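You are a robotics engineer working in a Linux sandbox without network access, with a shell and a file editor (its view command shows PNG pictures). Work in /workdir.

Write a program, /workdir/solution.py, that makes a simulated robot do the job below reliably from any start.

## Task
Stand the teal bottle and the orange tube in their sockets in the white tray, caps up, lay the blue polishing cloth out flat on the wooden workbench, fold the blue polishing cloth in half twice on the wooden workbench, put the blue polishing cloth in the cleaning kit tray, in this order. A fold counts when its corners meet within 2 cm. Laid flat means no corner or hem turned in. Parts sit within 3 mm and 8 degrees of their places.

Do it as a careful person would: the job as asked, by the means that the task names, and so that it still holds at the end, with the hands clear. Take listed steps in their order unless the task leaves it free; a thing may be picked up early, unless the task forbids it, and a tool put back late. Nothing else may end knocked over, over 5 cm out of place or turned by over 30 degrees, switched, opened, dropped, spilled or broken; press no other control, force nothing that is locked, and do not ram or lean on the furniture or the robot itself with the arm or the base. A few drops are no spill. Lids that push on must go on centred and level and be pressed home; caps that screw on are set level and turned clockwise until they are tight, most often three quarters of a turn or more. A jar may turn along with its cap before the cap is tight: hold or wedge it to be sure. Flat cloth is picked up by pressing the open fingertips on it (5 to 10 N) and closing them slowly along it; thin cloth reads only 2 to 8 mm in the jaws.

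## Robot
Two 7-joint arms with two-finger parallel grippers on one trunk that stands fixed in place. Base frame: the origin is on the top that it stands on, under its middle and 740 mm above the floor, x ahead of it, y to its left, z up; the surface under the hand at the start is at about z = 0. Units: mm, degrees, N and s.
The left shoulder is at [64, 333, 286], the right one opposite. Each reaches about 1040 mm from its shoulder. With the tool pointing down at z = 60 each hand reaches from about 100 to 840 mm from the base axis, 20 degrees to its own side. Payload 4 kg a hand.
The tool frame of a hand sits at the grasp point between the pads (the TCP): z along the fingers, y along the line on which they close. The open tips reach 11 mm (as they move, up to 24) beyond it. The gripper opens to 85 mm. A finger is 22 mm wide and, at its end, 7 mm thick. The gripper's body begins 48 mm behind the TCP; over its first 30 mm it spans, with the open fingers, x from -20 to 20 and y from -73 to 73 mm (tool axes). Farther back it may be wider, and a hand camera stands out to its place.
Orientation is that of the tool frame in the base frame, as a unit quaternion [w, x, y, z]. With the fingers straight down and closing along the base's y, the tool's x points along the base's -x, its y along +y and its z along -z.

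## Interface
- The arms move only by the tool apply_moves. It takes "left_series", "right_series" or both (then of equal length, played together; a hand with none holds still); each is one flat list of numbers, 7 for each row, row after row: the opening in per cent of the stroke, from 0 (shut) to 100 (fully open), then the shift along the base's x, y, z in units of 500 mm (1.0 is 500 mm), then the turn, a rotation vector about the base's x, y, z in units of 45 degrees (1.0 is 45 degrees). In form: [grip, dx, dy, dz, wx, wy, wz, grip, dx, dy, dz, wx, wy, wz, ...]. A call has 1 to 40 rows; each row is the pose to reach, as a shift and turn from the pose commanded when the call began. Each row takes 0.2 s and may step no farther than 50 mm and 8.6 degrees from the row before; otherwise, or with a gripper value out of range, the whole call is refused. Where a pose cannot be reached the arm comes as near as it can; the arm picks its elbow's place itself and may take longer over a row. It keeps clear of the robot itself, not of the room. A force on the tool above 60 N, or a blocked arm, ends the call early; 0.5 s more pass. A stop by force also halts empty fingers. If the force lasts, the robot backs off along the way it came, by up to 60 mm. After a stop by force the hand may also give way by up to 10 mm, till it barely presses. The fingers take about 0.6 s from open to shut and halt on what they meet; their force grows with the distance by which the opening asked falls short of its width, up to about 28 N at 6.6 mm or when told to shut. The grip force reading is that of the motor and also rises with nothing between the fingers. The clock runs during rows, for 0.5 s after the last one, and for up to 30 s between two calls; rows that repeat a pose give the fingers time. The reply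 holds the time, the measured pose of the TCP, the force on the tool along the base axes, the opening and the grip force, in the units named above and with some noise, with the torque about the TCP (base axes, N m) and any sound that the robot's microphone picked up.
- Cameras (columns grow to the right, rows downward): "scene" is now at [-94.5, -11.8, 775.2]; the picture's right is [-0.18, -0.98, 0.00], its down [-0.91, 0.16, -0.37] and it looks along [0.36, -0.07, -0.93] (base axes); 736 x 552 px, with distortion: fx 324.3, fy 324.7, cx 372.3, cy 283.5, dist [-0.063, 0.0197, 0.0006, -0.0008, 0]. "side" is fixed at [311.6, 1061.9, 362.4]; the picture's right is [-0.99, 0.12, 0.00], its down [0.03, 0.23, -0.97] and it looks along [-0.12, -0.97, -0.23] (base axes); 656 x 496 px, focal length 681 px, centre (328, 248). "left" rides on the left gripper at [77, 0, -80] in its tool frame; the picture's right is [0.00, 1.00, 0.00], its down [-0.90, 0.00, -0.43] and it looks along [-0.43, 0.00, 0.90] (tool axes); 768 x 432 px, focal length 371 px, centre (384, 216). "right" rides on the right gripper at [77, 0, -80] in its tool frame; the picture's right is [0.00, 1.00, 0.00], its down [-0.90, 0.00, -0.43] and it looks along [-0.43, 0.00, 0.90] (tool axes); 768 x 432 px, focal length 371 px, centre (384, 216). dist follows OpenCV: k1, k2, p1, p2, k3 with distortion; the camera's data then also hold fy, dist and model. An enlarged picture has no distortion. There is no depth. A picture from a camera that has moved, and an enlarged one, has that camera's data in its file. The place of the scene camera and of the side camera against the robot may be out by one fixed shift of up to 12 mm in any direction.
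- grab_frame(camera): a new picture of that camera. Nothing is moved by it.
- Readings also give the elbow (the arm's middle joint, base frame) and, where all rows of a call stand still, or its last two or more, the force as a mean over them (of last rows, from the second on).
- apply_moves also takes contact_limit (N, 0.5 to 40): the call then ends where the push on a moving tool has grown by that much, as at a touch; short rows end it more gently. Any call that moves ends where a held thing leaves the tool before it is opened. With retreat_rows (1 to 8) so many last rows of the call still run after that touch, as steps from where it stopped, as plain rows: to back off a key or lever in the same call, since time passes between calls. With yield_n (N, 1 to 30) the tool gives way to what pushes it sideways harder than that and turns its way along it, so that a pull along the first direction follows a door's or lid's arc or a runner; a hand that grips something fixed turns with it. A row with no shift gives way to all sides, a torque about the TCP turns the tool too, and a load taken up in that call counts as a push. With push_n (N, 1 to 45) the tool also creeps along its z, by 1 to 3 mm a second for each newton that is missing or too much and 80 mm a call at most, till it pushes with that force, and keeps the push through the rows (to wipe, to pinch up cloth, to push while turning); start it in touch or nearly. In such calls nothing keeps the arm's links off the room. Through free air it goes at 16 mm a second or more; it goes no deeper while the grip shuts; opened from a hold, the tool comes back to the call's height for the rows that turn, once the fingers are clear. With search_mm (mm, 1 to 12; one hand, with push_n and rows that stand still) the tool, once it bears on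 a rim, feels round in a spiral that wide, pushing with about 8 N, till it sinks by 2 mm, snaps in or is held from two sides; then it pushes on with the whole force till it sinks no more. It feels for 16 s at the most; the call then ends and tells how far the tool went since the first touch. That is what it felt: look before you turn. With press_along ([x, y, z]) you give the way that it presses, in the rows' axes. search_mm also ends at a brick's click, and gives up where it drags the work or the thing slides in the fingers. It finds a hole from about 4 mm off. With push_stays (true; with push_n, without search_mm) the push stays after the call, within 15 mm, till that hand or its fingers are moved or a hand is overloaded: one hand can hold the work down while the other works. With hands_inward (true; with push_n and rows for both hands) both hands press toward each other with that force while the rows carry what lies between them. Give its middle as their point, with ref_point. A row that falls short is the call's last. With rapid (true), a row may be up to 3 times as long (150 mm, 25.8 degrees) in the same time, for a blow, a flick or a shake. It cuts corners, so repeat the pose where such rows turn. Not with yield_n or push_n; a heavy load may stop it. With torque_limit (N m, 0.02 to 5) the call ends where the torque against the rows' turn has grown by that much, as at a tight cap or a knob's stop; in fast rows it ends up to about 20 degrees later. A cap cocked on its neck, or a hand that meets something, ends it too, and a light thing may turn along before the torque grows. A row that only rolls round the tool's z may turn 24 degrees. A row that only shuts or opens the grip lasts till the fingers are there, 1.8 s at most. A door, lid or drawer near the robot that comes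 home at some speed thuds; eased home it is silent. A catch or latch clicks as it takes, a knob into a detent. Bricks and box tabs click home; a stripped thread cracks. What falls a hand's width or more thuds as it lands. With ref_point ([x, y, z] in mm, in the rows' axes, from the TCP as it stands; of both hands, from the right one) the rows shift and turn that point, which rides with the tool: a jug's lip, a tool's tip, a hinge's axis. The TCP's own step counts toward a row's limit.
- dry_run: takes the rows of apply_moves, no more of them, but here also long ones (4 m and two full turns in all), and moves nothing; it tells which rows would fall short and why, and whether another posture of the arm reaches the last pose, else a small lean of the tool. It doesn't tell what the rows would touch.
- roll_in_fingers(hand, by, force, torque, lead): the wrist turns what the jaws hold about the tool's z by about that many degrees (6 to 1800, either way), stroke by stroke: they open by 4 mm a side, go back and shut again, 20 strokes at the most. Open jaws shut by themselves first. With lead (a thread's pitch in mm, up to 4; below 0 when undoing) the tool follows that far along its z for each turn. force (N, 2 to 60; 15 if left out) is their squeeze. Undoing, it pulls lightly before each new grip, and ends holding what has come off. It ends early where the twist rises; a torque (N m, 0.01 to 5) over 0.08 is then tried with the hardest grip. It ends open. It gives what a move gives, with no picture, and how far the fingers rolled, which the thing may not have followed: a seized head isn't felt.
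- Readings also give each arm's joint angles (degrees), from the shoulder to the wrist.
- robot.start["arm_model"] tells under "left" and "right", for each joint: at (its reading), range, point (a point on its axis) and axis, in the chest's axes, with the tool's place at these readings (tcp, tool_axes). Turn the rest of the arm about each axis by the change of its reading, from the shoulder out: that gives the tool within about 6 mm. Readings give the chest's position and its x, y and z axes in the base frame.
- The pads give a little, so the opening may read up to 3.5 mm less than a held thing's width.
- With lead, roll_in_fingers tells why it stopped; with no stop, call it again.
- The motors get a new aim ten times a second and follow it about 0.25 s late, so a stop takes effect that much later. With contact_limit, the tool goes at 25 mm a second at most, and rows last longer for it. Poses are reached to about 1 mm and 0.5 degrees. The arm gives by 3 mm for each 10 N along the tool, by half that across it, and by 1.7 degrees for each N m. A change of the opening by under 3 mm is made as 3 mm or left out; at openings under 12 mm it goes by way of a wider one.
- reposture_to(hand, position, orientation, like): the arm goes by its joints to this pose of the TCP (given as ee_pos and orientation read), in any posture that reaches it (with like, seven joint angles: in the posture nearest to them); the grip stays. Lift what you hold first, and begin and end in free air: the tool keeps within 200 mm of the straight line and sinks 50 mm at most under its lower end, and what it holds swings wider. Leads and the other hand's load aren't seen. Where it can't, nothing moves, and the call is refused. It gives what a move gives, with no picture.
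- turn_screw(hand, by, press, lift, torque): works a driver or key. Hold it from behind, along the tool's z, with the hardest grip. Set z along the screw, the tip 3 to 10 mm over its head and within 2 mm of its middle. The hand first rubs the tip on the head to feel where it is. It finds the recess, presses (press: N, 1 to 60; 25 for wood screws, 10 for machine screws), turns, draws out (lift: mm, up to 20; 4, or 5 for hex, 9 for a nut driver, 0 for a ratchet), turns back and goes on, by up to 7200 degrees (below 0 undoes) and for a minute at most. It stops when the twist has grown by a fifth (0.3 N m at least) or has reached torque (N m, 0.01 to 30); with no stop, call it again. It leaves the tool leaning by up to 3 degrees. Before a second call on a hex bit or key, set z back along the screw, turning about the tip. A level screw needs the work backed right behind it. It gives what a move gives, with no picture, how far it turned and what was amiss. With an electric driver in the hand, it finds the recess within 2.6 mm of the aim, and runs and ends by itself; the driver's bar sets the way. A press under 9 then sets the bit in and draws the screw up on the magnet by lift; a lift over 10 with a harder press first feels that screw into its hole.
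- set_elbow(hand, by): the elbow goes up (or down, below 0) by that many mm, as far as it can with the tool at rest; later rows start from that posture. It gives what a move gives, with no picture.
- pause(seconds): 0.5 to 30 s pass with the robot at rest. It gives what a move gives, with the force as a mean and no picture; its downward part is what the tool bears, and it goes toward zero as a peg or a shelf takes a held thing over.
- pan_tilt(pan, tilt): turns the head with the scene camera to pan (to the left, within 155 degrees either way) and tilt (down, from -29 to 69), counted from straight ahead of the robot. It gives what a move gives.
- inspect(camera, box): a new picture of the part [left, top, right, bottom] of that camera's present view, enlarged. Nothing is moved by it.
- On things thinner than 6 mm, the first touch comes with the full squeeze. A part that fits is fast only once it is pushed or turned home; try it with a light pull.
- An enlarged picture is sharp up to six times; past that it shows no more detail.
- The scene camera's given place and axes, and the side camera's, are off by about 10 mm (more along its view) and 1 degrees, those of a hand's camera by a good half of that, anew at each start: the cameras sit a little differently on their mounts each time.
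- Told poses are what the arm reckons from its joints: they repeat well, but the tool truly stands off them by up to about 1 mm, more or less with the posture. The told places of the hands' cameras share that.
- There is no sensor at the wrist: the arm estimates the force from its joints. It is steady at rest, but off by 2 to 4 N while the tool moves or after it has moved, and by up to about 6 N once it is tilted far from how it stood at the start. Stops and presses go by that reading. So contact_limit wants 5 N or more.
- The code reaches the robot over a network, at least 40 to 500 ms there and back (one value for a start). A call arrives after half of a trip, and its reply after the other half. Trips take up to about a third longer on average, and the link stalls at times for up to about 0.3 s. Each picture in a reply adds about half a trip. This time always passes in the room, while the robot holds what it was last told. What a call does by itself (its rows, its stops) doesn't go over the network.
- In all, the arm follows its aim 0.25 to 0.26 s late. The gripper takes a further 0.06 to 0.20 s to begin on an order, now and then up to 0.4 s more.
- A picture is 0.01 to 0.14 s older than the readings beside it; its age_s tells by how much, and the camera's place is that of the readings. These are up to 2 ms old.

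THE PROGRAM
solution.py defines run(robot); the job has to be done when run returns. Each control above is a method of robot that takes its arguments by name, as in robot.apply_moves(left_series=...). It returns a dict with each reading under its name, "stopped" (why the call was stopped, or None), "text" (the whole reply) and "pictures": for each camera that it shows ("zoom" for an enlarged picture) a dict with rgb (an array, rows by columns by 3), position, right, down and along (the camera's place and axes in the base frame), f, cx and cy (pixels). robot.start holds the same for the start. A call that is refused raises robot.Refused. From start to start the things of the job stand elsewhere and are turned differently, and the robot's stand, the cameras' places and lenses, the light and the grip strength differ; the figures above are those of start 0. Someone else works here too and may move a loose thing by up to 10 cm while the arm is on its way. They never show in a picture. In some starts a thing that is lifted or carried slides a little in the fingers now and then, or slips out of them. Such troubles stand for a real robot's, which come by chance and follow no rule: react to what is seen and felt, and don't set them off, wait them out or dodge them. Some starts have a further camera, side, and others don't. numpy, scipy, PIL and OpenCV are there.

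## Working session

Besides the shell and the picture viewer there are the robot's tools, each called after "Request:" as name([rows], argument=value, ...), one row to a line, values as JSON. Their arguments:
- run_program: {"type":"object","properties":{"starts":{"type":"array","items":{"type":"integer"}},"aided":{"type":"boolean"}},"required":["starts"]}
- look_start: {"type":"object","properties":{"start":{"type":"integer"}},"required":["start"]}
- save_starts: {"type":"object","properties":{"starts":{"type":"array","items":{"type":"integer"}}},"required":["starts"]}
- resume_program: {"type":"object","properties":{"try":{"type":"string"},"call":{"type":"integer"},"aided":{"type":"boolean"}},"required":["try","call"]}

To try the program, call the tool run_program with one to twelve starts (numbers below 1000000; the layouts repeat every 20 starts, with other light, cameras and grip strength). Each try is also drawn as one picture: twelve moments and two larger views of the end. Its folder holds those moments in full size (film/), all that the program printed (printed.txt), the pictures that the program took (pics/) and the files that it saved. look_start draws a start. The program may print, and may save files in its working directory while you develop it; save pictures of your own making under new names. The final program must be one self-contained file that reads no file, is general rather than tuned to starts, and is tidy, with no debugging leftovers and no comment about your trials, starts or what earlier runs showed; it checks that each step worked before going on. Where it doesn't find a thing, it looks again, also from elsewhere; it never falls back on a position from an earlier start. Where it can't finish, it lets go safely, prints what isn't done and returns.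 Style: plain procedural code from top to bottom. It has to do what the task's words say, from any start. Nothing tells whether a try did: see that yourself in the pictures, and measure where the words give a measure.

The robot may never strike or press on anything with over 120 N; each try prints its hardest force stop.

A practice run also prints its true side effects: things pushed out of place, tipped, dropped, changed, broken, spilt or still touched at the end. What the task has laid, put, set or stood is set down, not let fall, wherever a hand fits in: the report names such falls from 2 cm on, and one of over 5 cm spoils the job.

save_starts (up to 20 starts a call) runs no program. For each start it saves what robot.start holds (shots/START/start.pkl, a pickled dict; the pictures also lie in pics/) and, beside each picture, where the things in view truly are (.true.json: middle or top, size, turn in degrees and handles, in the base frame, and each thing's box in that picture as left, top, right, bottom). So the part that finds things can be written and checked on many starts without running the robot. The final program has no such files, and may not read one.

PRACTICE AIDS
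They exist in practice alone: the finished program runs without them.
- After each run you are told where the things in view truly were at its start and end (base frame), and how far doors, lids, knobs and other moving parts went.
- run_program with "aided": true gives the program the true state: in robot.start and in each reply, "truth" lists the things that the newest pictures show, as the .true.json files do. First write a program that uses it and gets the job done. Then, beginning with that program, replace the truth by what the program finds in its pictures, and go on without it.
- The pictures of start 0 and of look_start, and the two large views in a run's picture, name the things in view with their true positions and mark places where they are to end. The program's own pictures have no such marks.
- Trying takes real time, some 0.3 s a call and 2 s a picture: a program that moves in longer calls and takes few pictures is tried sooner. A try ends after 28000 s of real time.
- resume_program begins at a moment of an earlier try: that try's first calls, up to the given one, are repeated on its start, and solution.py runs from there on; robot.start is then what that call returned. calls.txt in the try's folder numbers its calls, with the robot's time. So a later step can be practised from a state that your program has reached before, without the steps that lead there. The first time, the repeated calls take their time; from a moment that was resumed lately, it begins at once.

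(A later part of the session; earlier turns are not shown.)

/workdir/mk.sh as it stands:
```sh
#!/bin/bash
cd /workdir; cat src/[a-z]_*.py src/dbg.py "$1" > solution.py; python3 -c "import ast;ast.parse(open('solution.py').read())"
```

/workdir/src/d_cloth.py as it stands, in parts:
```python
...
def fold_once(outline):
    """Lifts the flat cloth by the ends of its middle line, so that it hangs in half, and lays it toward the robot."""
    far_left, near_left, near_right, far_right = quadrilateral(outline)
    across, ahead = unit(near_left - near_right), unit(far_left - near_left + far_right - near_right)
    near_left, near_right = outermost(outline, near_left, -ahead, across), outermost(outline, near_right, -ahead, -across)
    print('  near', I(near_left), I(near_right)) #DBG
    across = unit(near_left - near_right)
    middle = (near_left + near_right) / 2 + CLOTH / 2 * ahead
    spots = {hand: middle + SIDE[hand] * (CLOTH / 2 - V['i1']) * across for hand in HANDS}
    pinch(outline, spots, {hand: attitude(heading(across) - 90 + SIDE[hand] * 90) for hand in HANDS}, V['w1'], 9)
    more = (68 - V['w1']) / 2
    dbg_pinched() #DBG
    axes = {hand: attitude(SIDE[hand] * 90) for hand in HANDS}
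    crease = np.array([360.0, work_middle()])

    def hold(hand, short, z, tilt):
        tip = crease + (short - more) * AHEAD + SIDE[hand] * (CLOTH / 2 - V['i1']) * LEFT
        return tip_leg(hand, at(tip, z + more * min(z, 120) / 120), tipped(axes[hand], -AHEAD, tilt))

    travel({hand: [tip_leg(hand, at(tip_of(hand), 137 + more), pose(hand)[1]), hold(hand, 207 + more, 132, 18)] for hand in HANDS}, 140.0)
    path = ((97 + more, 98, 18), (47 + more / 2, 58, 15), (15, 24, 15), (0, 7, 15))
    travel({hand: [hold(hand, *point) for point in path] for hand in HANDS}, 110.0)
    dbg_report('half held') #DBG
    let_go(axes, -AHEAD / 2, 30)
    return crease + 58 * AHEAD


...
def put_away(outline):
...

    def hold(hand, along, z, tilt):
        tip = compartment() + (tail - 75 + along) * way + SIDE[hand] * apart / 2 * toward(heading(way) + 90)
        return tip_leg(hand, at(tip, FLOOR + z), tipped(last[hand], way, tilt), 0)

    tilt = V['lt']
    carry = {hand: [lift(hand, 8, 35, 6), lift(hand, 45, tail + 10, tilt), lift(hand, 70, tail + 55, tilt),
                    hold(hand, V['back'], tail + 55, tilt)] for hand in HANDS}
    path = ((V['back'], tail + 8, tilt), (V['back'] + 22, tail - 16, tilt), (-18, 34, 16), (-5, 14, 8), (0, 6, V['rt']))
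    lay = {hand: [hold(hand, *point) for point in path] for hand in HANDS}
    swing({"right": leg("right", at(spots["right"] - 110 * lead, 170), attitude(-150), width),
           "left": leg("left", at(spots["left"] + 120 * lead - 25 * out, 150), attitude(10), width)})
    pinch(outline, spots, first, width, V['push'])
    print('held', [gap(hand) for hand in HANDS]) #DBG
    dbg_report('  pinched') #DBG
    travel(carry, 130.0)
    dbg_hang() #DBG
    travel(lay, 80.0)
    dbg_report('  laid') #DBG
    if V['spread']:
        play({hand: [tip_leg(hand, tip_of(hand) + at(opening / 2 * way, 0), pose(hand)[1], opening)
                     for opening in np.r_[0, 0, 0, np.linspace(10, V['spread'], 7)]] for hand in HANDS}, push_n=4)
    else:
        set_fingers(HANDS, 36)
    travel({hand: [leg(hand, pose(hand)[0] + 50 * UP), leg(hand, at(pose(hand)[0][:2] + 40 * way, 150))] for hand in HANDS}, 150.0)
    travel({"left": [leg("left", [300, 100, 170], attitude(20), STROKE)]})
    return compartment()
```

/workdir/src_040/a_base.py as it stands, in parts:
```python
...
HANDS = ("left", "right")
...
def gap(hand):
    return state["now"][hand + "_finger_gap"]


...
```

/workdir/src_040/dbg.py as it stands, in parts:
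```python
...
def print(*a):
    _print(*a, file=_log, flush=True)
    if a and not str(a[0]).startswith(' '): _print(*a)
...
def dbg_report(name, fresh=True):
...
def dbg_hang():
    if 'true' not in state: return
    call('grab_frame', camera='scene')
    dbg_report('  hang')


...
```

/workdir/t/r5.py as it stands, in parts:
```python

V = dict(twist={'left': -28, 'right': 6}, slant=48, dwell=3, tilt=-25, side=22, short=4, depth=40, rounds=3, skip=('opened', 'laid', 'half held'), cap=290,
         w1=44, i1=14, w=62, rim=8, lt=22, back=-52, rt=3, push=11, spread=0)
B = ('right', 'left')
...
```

```bash
cd /workdir && python3 - <<'E'
s=open('src/d_cloth.py').read()
s=s.replace("more = (68 - V['w1']) / 2","more = 12")
s=s.replace("""((V['back'], tail + 8, tilt), (V['back'] + 22, tail - 16, tilt), (-18, 34, 16), (-5, 14, 8), (0, 6, V['rt']))""","""((V['back'], tail + 8, tilt), (V['back'] + 24, tail - 11, tilt), (-22, 40, 16), (-6, 15, 8), (0, 6, V['rt']))""")
s=s.replace("""    print('held', [gap(hand) for hand in HANDS]) #DBG
    dbg_report('  pinched') #DBG""","""    print('held', [gap(hand) for hand in HANDS]) #DBG
    dbg_report('Tpinched') #DBG""").replace("dbg_report('  laid') #DBG","dbg_report('Tlaid') #DBG")
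open('src/d_cloth.py','w').write(s)
s=open('src/dbg.py').read()
s=s.replace("dbg_report('  hang')","dbg_report('Thang')")
open('src/dbg.py','w').write(s)
s=open('t/r5.py').read()
s=s.replace("w1=44, i1=14","w1=36, i1=15").replace("back=-52","back=-66").replace("skip=('opened', 'laid', 'half held')","skip=('opened', 'laid', 'half held', 'nipped')")
open('t/r5.py','w').write(s)
E
python3 t/plan.py t/r5.py "{41:dict(spread=50),42:dict(),43:dict(w1=32,spread=50),45:dict(w=54),46:dict(w1=32,w=70,spread=56),48:dict(rim=2,lt=30),49:dict(w1=32,push=14,spread=50),56:dict(w=54,rim=4,spread=44),57:dict(spread=50,back=-52),52:dict(w1=32,lt=30),24:'parts',55:'parts'}"; cd /tmp; for k in 41 43 57 48 46; do timeout 300 python3 /workdir/t/fake7.py $k 2>&1 | tail -2; done; cat /workdir/t/fake8.py | head -60
```

```text
[41, 42, 43, 45, 46, 48, 49, 56, 57, 52, 24, 55]
in tray x 0 0 0 0 y 0 0 0 0 z 13 13 13 13 = 0 / 0 t156
END 157 (2.0, 'left', 85) rep 5 elbows 11 troubles 0
in tray x 0 0 0 0 y 0 0 0 0 z 13 13 13 13 = 0 / 0 t155
END 156 (0.9, 'left', 86) rep 5 elbows 10 troubles 0
in tray x 0 0 0 0 y 0 0 0 0 z 13 13 13 13 = 0 / 0 t159
END 159 (1.4, 'right', 104) rep 5 elbows 12 troubles 0
in tray x 0 0 0 0 y 0 0 0 0 z 13 13 13 13 = 0 / 0 t164
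END 164 (1.5, 'right', 148) rep 5 elbows 14 troubles 0
in tray x 0 0 0 0 y 0 0 0 0 z 13 13 13 13 = 0 / 0 t156
END 157 (2.0, 'left', 85) rep 5 elbows 11 troubles 0
import sys,os; sys.path.insert(0,'/workdir/t')
from fake import *
st=G['state']; rng=np.random.default_rng(int(sys.argv[1])); out=[]
G['print']=lambda *a: out.append(' '.join(map(str,a))) if not str(a[0]).startswith(' ') else None
class F2(Fake):
    def reposture_to(s,hand,like,**k):
        q0=G['joints'](hand); P=[G['forward'](hand,q0+t*(np.array(like)-q0)) for t in np.linspace(0,1,21)]
        if s.t>20:
            z=min(min(p[2],(p+r@G['CAMERA'])[2]) for p,r,_,_ in P); el=max(x[2][[3,5],2].max() for x in P); wx=max(x[2][[3,5],0].max() for x in P)
            a,b=P[0][0],P[-1][0]; dev=max(np.linalg.norm(p-a-np.clip((p-a)@(b-a)/max((b-a)@(b-a),1),0,1)*(b-a)) for p,_,_,_ in P)
            s.R.append((z,el,wx-st['wall'],dev,np.abs(like-q0).max(),min(x[2][3,2] for x in P)))
        s.setq(hand,np.array(like)); return s.rep(1+np.abs(like-q0).max()/20)
    def apply_moves(s,**kw):
        r=super().apply_moves(**kw)
        if 'right_series' in kw and kw['right_series'][-7]==0: r['right_finger_gap']=s.now['right_finger_gap']=s.width
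        return r
RR=[]
for n in range(int(sys.argv[2])):
    k=rng.choice([41,43,57]); off=np.array({3:(0,50),17:(-50,-50)}.get(k%20,(0,0)),float)
    f=F2(k,[[[296,162,13]]*4]*2); f.R=[]; st.pop('gain',0); G['begin'](f); G['lower_elbows'](); f.t=25; f.R=[]
    st['tray']=dict(middle=off+[340,-385],axis=np.array([0,1.]),length=272,width=212); st['sockets']={'teal':np.r_[off+[299.5,-487],27.5],'orange':np.r_[off+[389.3,-487],27.5]}
    st['wall']=715+off[0]
    G['view_from'](np.r_[off+[345,-487],0],-115,-5,250)
    wild=n%2; out.clear(); desc=[]
    for c,xy,h,rad,L in (('orange',(330,-205),90,9.3,51),('teal',(rng.uniform(420,480),-197),rng.uniform(-22,22),16,87)):
        xy=off+xy+(rng.uniform(-90,90,2) if wild else 0); xy[0]=min(xy[0],620+off[0]); h=rng.uniform(-180,180) if wild else h
        part=dict(colour=c,middle=xy,capped=True,axis=G['toward'](h),radius=rad,length=L,floor=0.); part['floor']=4.*(G['clear_of_tray'](xy[None])<0); cur=[part]; f.width=2*rad; done=[0]
        G['see_part']=lambda v,c:cur[0]; G['still_there']=lambda p:True; G['see_tray']=lambda v:dict(st['tray'],view=v)
        if 'o' not in G: G['o']=G['lay_aside'],G['seat_part']
        G['grip_mark']=lambda c:np.zeros(432,bool)
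        G.setdefault('o_roll',G['roll_part'])
        def roll(p): G['o_roll'](p); cur[0]=dict(p,middle=p['middle']+30*G['unit']((G['compartment']() if p['floor'] else G['spare_place'](p)['middle'])-p['middle'])); desc.append('rolled')
        G['roll_part']=roll
        def lay(g,*a): G['o'][0](g,*a); cur[0]=G['spare_place'](part); desc.append('relaid')
        def seat(g,s): G['o'][1](g,s); done[0]=1
        G['lay_aside'],G['seat_part'],G['stands']=lay,seat,lambda v,c:done[0]
        desc.append('%s %s %d'%(c,np.round(xy),h))
        try: G['stand_part'](c)
        except G['Trouble'] as e: out.append('FAIL '+str(e))
    RR+=f.R
    print(k,desc,'t%d'%(f.t-25),f.worst,len(f.R),set(x for x in out if not x.startswith('left')))
R=np.array(RR); print('min z',R[:,0].min(),'max el',R[:,1].max(),'wall',R[:,2].max(),'dev',np.sort(R[:,3])[-4:],'dq',R[:,4].mean(),R[:,4].max(),'min el',R[:,5].min())
```

```bash
cd /workdir; ls; wc -l src/*; cd /tmp && timeout 300 python3 /workdir/t/fake8.py 1 12 | tail -30
```

```text
kin.py
last.sh
mk.sh
mont.py
pics
runs
shots
solution.py
src
src_036
src_038
src_040
src_old
start0
t
v
  416 src/a_base.py
  237 src/b_sight.py
  236 src/c_parts.py
  348 src/d_cloth.py
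   78 src/dbg.py
   42 src/e_job.py
 1357 total
43 ['orange [ 330. -155.] 90', 'teal [ 477. -147.] -15'] t89 (1.3, 'right', 39) 9 set()
43 ['orange [316. -96.] -32', 'teal [ 486. -232.] 91', 'rolled', 'rolled', 'rolled', 'rolled'] t139 (1.3, 'right', 39) 13 set()
57 ['orange [ 280. -255.] 90', 'teal [ 390. -247.] 12'] t90 (1.3, 'right', 37) 9 set()
43 ['orange [ 264. -172.] -106', 'rolled', 'relaid', 'teal [ 395. -102.] -79'] t159 (1.3, 'right', 39) 12 set()
43 ['orange [ 330. -155.] 90', 'teal [ 479. -147.] 20'] t86 (1.3, 'right', 39) 9 set()
43 ['orange [ 290. -216.] 169', 'rolled', 'relaid', 'teal [ 466. -216.] 44'] t146 (0.2, 'right', 52) 12 set()
43 ['orange [ 330. -155.] 90', 'teal [ 457. -147.] 18'] t87 (1.3, 'right', 39) 9 set()
57 ['orange [ 273. -334.] 50', 'rolled', 'relaid', 'teal [ 436. -230.] -86'] t155 (1.3, 'right', 37) 12 set()
43 ['orange [ 330. -155.] 90', 'teal [ 451. -147.] 0'] t89 (1.3, 'right', 39) 9 set()
57 ['orange [ 338. -222.] 103', 'teal [ 360. -193.] -111'] t74 (1.3, 'right', 37) 7 set()
43 ['orange [ 330. -155.] 90', 'teal [ 471. -147.] 15'] t87 (1.3, 'right', 39) 9 set()
41 ['orange [ 289. -294.] 52', 'rolled', 'relaid', 'teal [ 512. -137.] -78'] t154 (0.8, 'right', 64) 12 set()
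min z 129.16327720002835 max el 550.6078372424068 wall -97.75841705097548 dev [59.37873044 60.80390966 64.06431041 68.76031801] dq 111.93006827519324 273.2677493220605 min el 309.6417829391625<string>:778: RuntimeWarning: Mean of empty slice.
numpy/_core/_methods.py:144: RuntimeWarning: invalid value encountered in scalar divide
  ret = ret.dtype.type(ret / rcount)
```

```bash
cd /workdir; cat t/r5.py; cat mk.sh; cat src/d_cloth.py
```

```text
V = dict(twist={'left': -28, 'right': 6}, slant=48, dwell=3, tilt=-25, side=22, short=4, depth=40, rounds=3, skip=('opened', 'laid', 'half held', 'nipped'), cap=290,
         w1=36, i1=15, w=62, rim=8, lt=22, back=-66, rt=3, push=11, spread=0)
B = ('right', 'left')


def spread2d():
    C = state['true']; return np.linalg.norm((C[:, None] - C[None])[..., :2], axis=-1).max()


def run(robot):
    begin(robot)
    mode = PLAN[which()]
    print('V', mode)
    try:
        lower_elbows()
        if mode == 'parts':
            V['cap'] = 330
            quick_survey()
            for colour in ('orange', 'teal'):
                stand_part(colour)
                print('stood', colour, state['now']['time'])
            return
        V.update(mode)
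        quick_survey()
        place = np.array([380.0, work_middle()])
        for name, action in (('flat', spread), ('half', fold_once), ('quarters', fold_again)):
            outline = overview(place) if name == 'flat' else outline
            place = action(outline)
            outline = overview(place)
            shape_of(outline)
            dbg_report(name, False)
        if spread2d() > 75: return
        put_away(outline)
        print(lies_in_tray())
        dbg_report('in tray')
    except (Trouble, Cap) as e:
        print('TROUBLE', e)
#!/bin/bash
cd /workdir; cat src/[a-z]_*.py src/dbg.py "$1" > solution.py; python3 -c "import ast;ast.parse(open('solution.py').read())"
# -------------------------------------------------------- seeing the cloth

def see_cloth(view, z=2.0):
    """The outline of the cloth."""
    rgb, cells = overhead(view, view["position"] + 400 * view["axes"][:, 2], 450, z, 1.0)
    found = patches(morph(coloured(rgb, "blue"), cv2.MORPH_OPEN, 3), 4000)
    if not found:
        return None
    contour = max(cv2.findContours(found[0].astype(np.uint8), cv2.RETR_EXTERNAL, cv2.CHAIN_APPROX_NONE)[0], key=len)
    return cells[contour[:, 0, 1], contour[:, 0, 0]]


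def see_wall(view):
    """Notes where the bench ends at the wall, if the picture shows it."""
    rgb, cells = overhead(view, (720, view["position"][1] + 120), 120, 0, 2.0)
    wood = np.nonzero(coloured(rgb, "wood").mean(1) > 0.5)[0]
    if len(wood) > 10 and wood[-1] < len(rgb) - 15 and rgb[wood[-1] + 12].any(1).mean() > 0.8:
        state["wall"] = cells[wood[-1], 0, 0]


def overview(place):
    """Parks the left hand and sees the cloth's outline from above with the right one."""
    others = [(420, 60), (420, -130), (420, 200), (300, 60)]
    for _ in range(7):
        place = np.clip(place, (280, -330), (520, 200))
        p, r = viewpoint(at(place - 48 * LEFT, 0), -90, -36, 400)
        travel({"right": [leg("right", p, r, STROKE)],
                "left": [leg("left", [330, max(370, place[1] + 300), 180], attitude(20), STROKE)]})
        view = look()
        see_wall(view)
        outline = see_cloth(view)
        if outline is None and not others:
            break
        middle = others.pop(0) if outline is None else np.clip(rectangle(outline)[0], (280, -330), (520, 200))
        if outline is not None and np.linalg.norm(middle - place) < 55:
            return outline
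        place = middle
    raise Trouble("the cloth was not found")


def fit_line(points):
    """A point and the direction of the line through these points, and their scatter about it."""
    middle = points.mean(0)
    _, spread, axes = np.linalg.svd(points - middle, full_matrices=False)
    return middle, axes[0], spread[-1] / np.sqrt(len(points))


def meeting(a, b):
    return a[0] + a[1] * np.linalg.lstsq(np.c_[a[1], -b[1]], b[0] - a[0], rcond=None)[0][0]


def quadrilateral(outline):
    """Where the outline's four sides meet: far left, near left, near right and far right."""
    middle, axis, _, _ = rectangle(outline)
    lines = []
    for angle in wrap(heading(axis), 90) + np.arange(4) * 90:
        out, along = (outline - middle) @ toward(angle), (outline - middle) @ toward(angle + 90)
        side = outline[(out > 0) & (np.abs(along) < 0.75 * along.max())]
        lines.append(fit_line(side if len(side) > 5 else outline[out > 0]))
    return np.array([meeting(lines[i], lines[(i + 1) % 4]) for i in range(4)])


def outermost(outline, guess, a, b):
    """The corner of the tightest right angle, open against a and b, round the outline near the guess."""
    distances = np.linalg.norm(outline - guess, axis=1)
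    near = outline[distances < distances.min() + 30]
    return np.linalg.solve([a, b], [np.percentile(near @ a, 95), np.percentile(near @ b, 95)])


def free_corners(outline):
    """The sharp right angles of an outline, best first: their flaw, tip and heading into the cloth."""
    found = []
    for i, point in enumerate(outline):
        edges = [fit_line(outline[(i + way * np.arange(3, 28)) % len(outline)]) for way in (1, -1)]
        a, b = (edge[1] * np.sign(edge[1] @ (edge[0] - point)) for edge in edges)
        if abs(a @ b) < 0.6:
            tip, inward = meeting(*edges), unit(a + b)
            if depth_in(outline, tip + 15 * inward) > 0:
                flaw = edges[0][2] + edges[1][2] + 4 * abs(a @ b) + np.linalg.norm(tip - point) / 3
                found.append((flaw, tip, heading(inward)))
    corners = []
    for corner in sorted(found, key=lambda corner: corner[0]):
        if all(np.linalg.norm(corner[1] - other[1]) > 40 for other in corners):
            corners.append(corner)
    return corners


def shape_of(outline):
    """What the outline shows: the cloth "flat", in "half", in "quarters" or "crumpled"."""
    corners = quadrilateral(outline)
    sides = np.linalg.norm(corners - np.roll(corners, 1, 0), axis=1) / CLOTH
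    missing = max(np.linalg.norm(outline - corner, axis=1).min() for corner in corners)
    print('shape', np.round(sides * CLOTH), round(missing), 'wall', round(state["wall"])) #DBG
    whole, halved = np.abs(sides - 1) < 0.09, np.abs(sides - 0.49) < 0.11
    if np.all(np.abs(sides - 1) < 0.05) and missing < 24:
        return "flat"
    if whole[::2].all() and halved[1::2].all() and missing < 25:
        return "half"
    if halved.all() and missing < 30:
        return "quarters"
    return "crumpled"


def unmoved(outline, spot):
    """Whether the right camera still finds the cloth's outline round this spot where it was."""
    rgb, cells = overhead(look(), spot, 42, 3, 3.0)
    depth = np.array([depth_in(outline, cell) for cell in cells.reshape(-1, 2)])
    wrong = np.where(depth > 0, coloured(rgb, "wood").ravel(), coloured(rgb, "blue").ravel())
    print('  unmoved %.3f' % np.mean(wrong & (np.abs(depth) > 8))) #DBG
    return np.mean(wrong & (np.abs(depth) > 8)) < 0.06


# ------------------------------------------------------- handling the cloth

def hover(outline, tips, axes, widths):
    """Brings the open hands over their spots and makes sure that the cloth is still under them."""
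    travel({hand: [tip_leg(hand, at(tips[hand], 60), axes[hand], widths[hand])] for hand in tips})
    if "right" in tips and not unmoved(outline, tips["right"][:2]):
        raise Trouble("the cloth has been moved")


def gather(rows, push):
    """Plays rows that close pressed fingers on the cloth. A pleat that gives way between them is no slip."""
    try:
        play(rows, push_n=push)
    except Slip:
        play({hand: [(*pose(hand), 0)] * 3 for hand in rows}, push_n=push)


def pinch(outline, spots, axes, width, push):
    """Presses the open fingertips on the cloth and closes them evenly along it."""
    hover(outline, spots, axes, dict.fromkeys(spots, width))
    hands = list(spots)
    for width in (width, width + 6):
        travel({hand: [tip_leg(hand, at(spots[hand], z), axes[hand], width) for z in (14, 7)] for hand in hands})
        openings = [width] * 4 + [0.7 * width, 0.4 * width] + [0] * 3
        gather({hand: [(*pose(hand), opening) for opening in openings] for hand in hands}, push)
        hands = [hand for hand in hands if not holding(hand)]
        if not hands:
            return
        print('missed', hands) #DBG
        travel({hand: [tip_leg(hand, at(spots[hand], 25), axes[hand], width)] for hand in hands})
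    raise Trouble("the fingers took up no cloth")


def nip(outline, edges, inward, depths, axes, push, roll, thickness):
    """Takes up all layers at an edge: one finger stays on the cloth, the other rolls in from the bare bench."""
    def place(hand, opening):
        r = tipped(axes[hand], -inward, np.degrees(np.arctan2(roll, max(opening, 14) + 7)))
        outward = unit(np.cross(r[:, 2], np.cross(at(-inward, 0), r[:, 2])))
        return at(edges[hand] + depths[hand] * inward, 0) + outward * opening / 2, r

    widths = {hand: depths[hand] + 7 + roll for hand in edges}
    first = {hand: place(hand, widths[hand]) for hand in edges}
    hover(outline, {hand: first[hand][0] for hand in edges}, {hand: first[hand][1] for hand in edges}, widths)
    travel({hand: [tip_leg(hand, first[hand][0] + (9 + roll / 2) * UP, first[hand][1])] for hand in edges})
    asked = [1, 1, 1, 1, 0.8, 0.6, 0.4, 0.24, 0, 0, 0]
    reached = [1, 1, 1, 0.8, 0.6, 0.4, 0.24, 0.1, 0.1, 0.1, 0.1]
    rows = {hand: [] for hand in edges}
    for hand in edges:
        origin = pose(hand)[0] + 14 * first[hand][1][:, 2] - first[hand][0]
        for share, lagging in zip(asked, reached):
            tip, r = place(hand, lagging * widths[hand])
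            rows[hand].append((origin + tip - 14 * r[:, 2], r, share * widths[hand]))
    gather(rows, push)
    print('held', [gap(hand) for hand in edges]) #DBG
    for _ in range(3):
        # A hem caught crosswise keeps the pads apart; it works itself upright when they bite again.
        wedged = [hand for hand in edges if gap(hand) > thickness]
        if wedged:
            gather({hand: [tip_leg(hand, tip_of(hand), pose(hand)[1], opening) for opening in (20, 20, 20, 0, 0, 0)]
                    for hand in wedged}, push / 2)
            print('chewed', [gap(hand) for hand in edges]) #DBG
    if not all(holding(hand) for hand in edges):
        raise Trouble("the fingers took up no cloth")


def let_go(axes, way, opening):
    """Opens the fingers on the laid cloth and draws them out of it."""
    set_fingers(axes, opening)
    travel({hand: [leg(hand, pose(hand)[0] - 30 * pose(hand)[1][:, 2] + at(8 * way, 0)),
                   leg(hand, at(pose(hand)[0][:2] + 25 * way, 110), axes[hand])] for hand in axes})


def smooth(ends, axes, way, floor=0.0):
    """Strokes the top layers out to these ends: one finger holds them while the other opens away from it."""
    def stroke(hand, short, z, opening):
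        return tip_leg(hand, at(ends[hand] - short * way, floor + z), tipped(axes[hand], way, -4), opening)

    travel({hand: [stroke(hand, 72, 55, 0), stroke(hand, 72, 4, 0)] for hand in ends}, 160.0)
    play({hand: [stroke(hand, 72 - opening / 2, 4 + opening / 29, opening) for opening in np.arange(1, 10) * 80 / 9]
          for hand in ends})
    travel({hand: [stroke(hand, 32, 50, 80), stroke(hand, 10, 55, 0)] for hand in ends})
    dbg_report('opened') #DBG
    r = tipped(axes["right"], way, 15)
    travel({"right": [tip_leg("right", at(ends["right"] - 4 * way, floor + z), r, 0) for z in (35, 2, 2, 2, 2, 55)]}, 100.0)


def work_middle():
    """The line on the bench, beside the tray, along which the cloth is worked."""
    return float(np.clip(state["tray"]["middle"][1] + 420, 20, 45))


def spread(outline):
    """Lifts the cloth by two corners, lets it hang out and lays it by drawing it forward over the bench."""
    corners = free_corners(outline)
    print('  corners', [(round(f, 1), *np.round(p), round(b)) for f, p, b in corners[:4]]) #DBG
    pairs = [dict(left=a, right=b) for a in corners for b in corners
             if a[1][1] > b[1][1] and 130 < np.linalg.norm(a[1] - b[1]) < 1.05 * CLOTH]
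    if pairs:
        chosen = min(pairs, key=lambda pair: sum(flaw - tip[0] / 100 for flaw, tip, _ in pair.values()))
    else:
        tip = outline[outline[:, 0].argmax()]
        chosen = dict(right=corners[0] if corners else (0, tip, heading(outline.mean(0) - tip)))
    spots, first, last = {}, {}, {}
    for hand, (_, tip, inward) in chosen.items():
        inward += V['twist'][hand] #DBG
        spots[hand] = tip + 7 * toward(inward)
        yaw = SIDE[hand] * (wrap(SIDE[hand] * inward + 90 - 20, 180) + 20)
        first[hand] = attitude(yaw)
        last[hand] = attitude(yaw + wrap(-SIDE[hand] * 45 - yaw, 180))
    pinch(outline, spots, first, 54, 8)
    middle, half = work_middle(), CLOTH / 2 - 20

    def hold(hand, x, z, tilt, slant=0.0):
        across, sag = half * toward(slant)
        tip = [x, middle + SIDE[hand] * across, z - 2 * sag * (hand == "right")]
        return tip_leg(hand, tip, turn([0.3 * slant, 0, 0]) @ tipped(last[hand], AHEAD, tilt))

    travel({hand: [leg(hand, at(pose(hand)[0], 110)), hold(hand, 320, 200, 20), hold(hand, 200, 282, 38)]
            for hand in spots}, 150.0)
    # Hanging askew for a moment takes some of the skew out of the weave.
    travel({hand: [hold(hand, 200, 312, 45, V['slant'])] * V['dwell'] + [hold(hand, 200, 282, 38)] for hand in spots}, 150.0)
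    path = ((295, 238, 26), (470, 62, 8), (525, 28, V['tilt'] / 2), (545, 26, V['tilt']))
    travel({hand: [hold(hand, *point) for point in path] for hand in spots}, 130.0)
    set_fingers(spots, 40)
    travel({hand: [leg(hand, at(pose(hand)[0], 80))] for hand in spots})
    return np.array([425, middle])


def fold_once(outline):
    """Lifts the flat cloth by the ends of its middle line, so that it hangs in half, and lays it toward the robot."""
    far_left, near_left, near_right, far_right = quadrilateral(outline)
    across, ahead = unit(near_left - near_right), unit(far_left - near_left + far_right - near_right)
    near_left, near_right = outermost(outline, near_left, -ahead, across), outermost(outline, near_right, -ahead, -across)
    print('  near', I(near_left), I(near_right)) #DBG
    across = unit(near_left - near_right)
    middle = (near_left + near_right) / 2 + CLOTH / 2 * ahead
    spots = {hand: middle + SIDE[hand] * (CLOTH / 2 - V['i1']) * across for hand in HANDS}
    pinch(outline, spots, {hand: attitude(heading(across) - 90 + SIDE[hand] * 90) for hand in HANDS}, V['w1'], 9)
    more = 12
    dbg_pinched() #DBG
    axes = {hand: attitude(SIDE[hand] * 90) for hand in HANDS}
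    crease = np.array([360.0, work_middle()])

    def hold(hand, short, z, tilt):
        tip = crease + (short - more) * AHEAD + SIDE[hand] * (CLOTH / 2 - V['i1']) * LEFT
        return tip_leg(hand, at(tip, z + more * min(z, 120) / 120), tipped(axes[hand], -AHEAD, tilt))

    travel({hand: [tip_leg(hand, at(tip_of(hand), 137 + more), pose(hand)[1]), hold(hand, 207 + more, 132, 18)] for hand in HANDS}, 140.0)
    path = ((97 + more, 98, 18), (47 + more / 2, 58, 15), (15, 24, 15), (0, 7, 15))
    travel({hand: [hold(hand, *point) for point in path] for hand in HANDS}, 110.0)
    dbg_report('half held') #DBG
    let_go(axes, -AHEAD / 2, 30)
    return crease + 58 * AHEAD


def fold_again(outline):
    """Takes the strip's left end at both its corners, turns it over onto the right end and smooths it."""
    far_left, near_left, near_right, far_right = quadrilateral(outline)
    way = unit(far_right - far_left)
    out = toward(heading(way) + 90)
    axes = {"right": attitude(heading(out) - 180, 2), "left": attitude(heading(out), 8)}
    edges = {"right": outermost(outline, far_left, -way, out) - V['side'] * out}
    apart = max(92.0, (edges["right"] - near_left) @ out - 20)
    edges["left"] = near_left + ((edges["right"] - near_left) @ out - apart) * out
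    ends = {"right": outermost(outline, far_right, way, out) - (V['side'] - 3) * out - V['short'] * way}
    ends["left"] = near_right + ((ends["right"] - near_right) @ out - apart) * out
    print('  apart %d' % apart) #DBG
    depths = {"right": V['depth'], "left": 41}
    travel({"right": [leg("right", at(edges["right"] + 220 * way, 170), attitude(-150))],
            "left": [leg("left", at(edges["left"] - 100 * way - 25 * out, 150), attitude(10))]})
    nip(outline, edges, way, depths, axes, 9, 1.5, 5.5)
    dbg_report('nipped') #DBG

    def hold(hand, share, z, turned):
        first, last = edges[hand] + (depths[hand] - 2) * way, ends[hand] - {"right": 41, "left": 38}[hand] * way
        r = tipped(axes[hand], way, turned * {"right": 55, "left": 31}[hand])
        return tip_leg(hand, at(first + share * (last - first), z), r)

    path = ((0.04, 30, 0), (0.2, 68, 0.1), (0.45, 84, 0.45), (0.7, 72, 0.8), (0.9, 42, 0.93), (1, 21, 1))
    travel({hand: [hold(hand, *point) for point in path] for hand in HANDS}, 125.0)
    dbg_report('laid') #DBG
    set_fingers(HANDS, 24)
    travel({hand: [leg(hand, pose(hand)[0] + at(25 * way, 6)), leg(hand, pose(hand)[0] + at(45 * way, 30)),
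                   tip_leg(hand, at(ends[hand] - 50 * way, 65), axes[hand], 0)] for hand in HANDS}, 110.0)
    smooth({"right": ends["right"] + 2 * out, "left": ends["left"] + 4 * out}, axes, way)
    travel({"left": [leg("left", at(ends["left"] - 340 * way - 20 * out, 150), attitude(20), STROKE)],
            "right": [leg("right", at(ends["right"], 170), attitude(-140), STROKE)]})
    return ends["right"] - 70 * way - 50 * out


def put_away(outline):
    """Pinches up all layers along the last crease, carries the cloth hanging and lays it in the tray."""
    far_left, near_left, _, _ = quadrilateral(outline)
    out = unit(far_left - near_left)
    lead, way = toward(heading(out) + 90), state["tray"]["axis"]
    far, near = outermost(outline, far_left, lead, out), outermost(outline, near_left, lead, -out)
    apart, width = max(98.0, (far - near) @ out - 48), V['w']
    spots, first, last = {}, {}, {}
    for hand in HANDS:
        spot = (far + near) / 2 - SIDE[hand] * apart / 2 * out
        beside = outline[(np.abs((outline - spot) @ out) < 14) & ((outline - spot) @ lead > -40)]
        spots[hand] = spot + lead * (np.median(beside @ lead) - spot @ lead - width / 2 - V['rim'])
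        first[hand], last[hand] = (attitude(heading(v) - 180 + SIDE[hand] * 90, 4) for v in (lead, way))
    tail = CLOTH / 2 - width - V['rim'] + 5

    def lift(hand, back, z, tilt):
        return tip_leg(hand, at(spots[hand] - back * lead, z), tipped(first[hand], lead, tilt), 0)

    def hold(hand, along, z, tilt):
        tip = compartment() + (tail - 75 + along) * way + SIDE[hand] * apart / 2 * toward(heading(way) + 90)
        return tip_leg(hand, at(tip, FLOOR + z), tipped(last[hand], way, tilt), 0)

    tilt = V['lt']
    carry = {hand: [lift(hand, 8, 35, 6), lift(hand, 45, tail + 10, tilt), lift(hand, 70, tail + 55, tilt),
                    hold(hand, V['back'], tail + 55, tilt)] for hand in HANDS}
    path = ((V['back'], tail + 8, tilt), (V['back'] + 24, tail - 11, tilt), (-22, 40, 16), (-6, 15, 8), (0, 6, V['rt']))
    lay = {hand: [hold(hand, *point) for point in path] for hand in HANDS}
    swing({"right": leg("right", at(spots["right"] - 110 * lead, 170), attitude(-150), width),
           "left": leg("left", at(spots["left"] + 120 * lead - 25 * out, 150), attitude(10), width)})
    pinch(outline, spots, first, width, V['push'])
    print('held', [gap(hand) for hand in HANDS]) #DBG
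    dbg_report('Tpinched') #DBG
    travel(carry, 130.0)
    dbg_hang() #DBG
    travel(lay, 80.0)
    dbg_report('Tlaid') #DBG
    if V['spread']:
        play({hand: [tip_leg(hand, tip_of(hand) + at(opening / 2 * way, 0), pose(hand)[1], opening)
                     for opening in np.r_[0, 0, 0, np.linspace(10, V['spread'], 7)]] for hand in HANDS}, push_n=4)
    else:
        set_fingers(HANDS, 36)
    travel({hand: [leg(hand, pose(hand)[0] + 50 * UP), leg(hand, at(pose(hand)[0][:2] + 40 * way, 150))] for hand in HANDS}, 150.0)
    travel({"left": [leg("left", [300, 100, 170], attitude(20), STROKE)]})
    return compartment()
```

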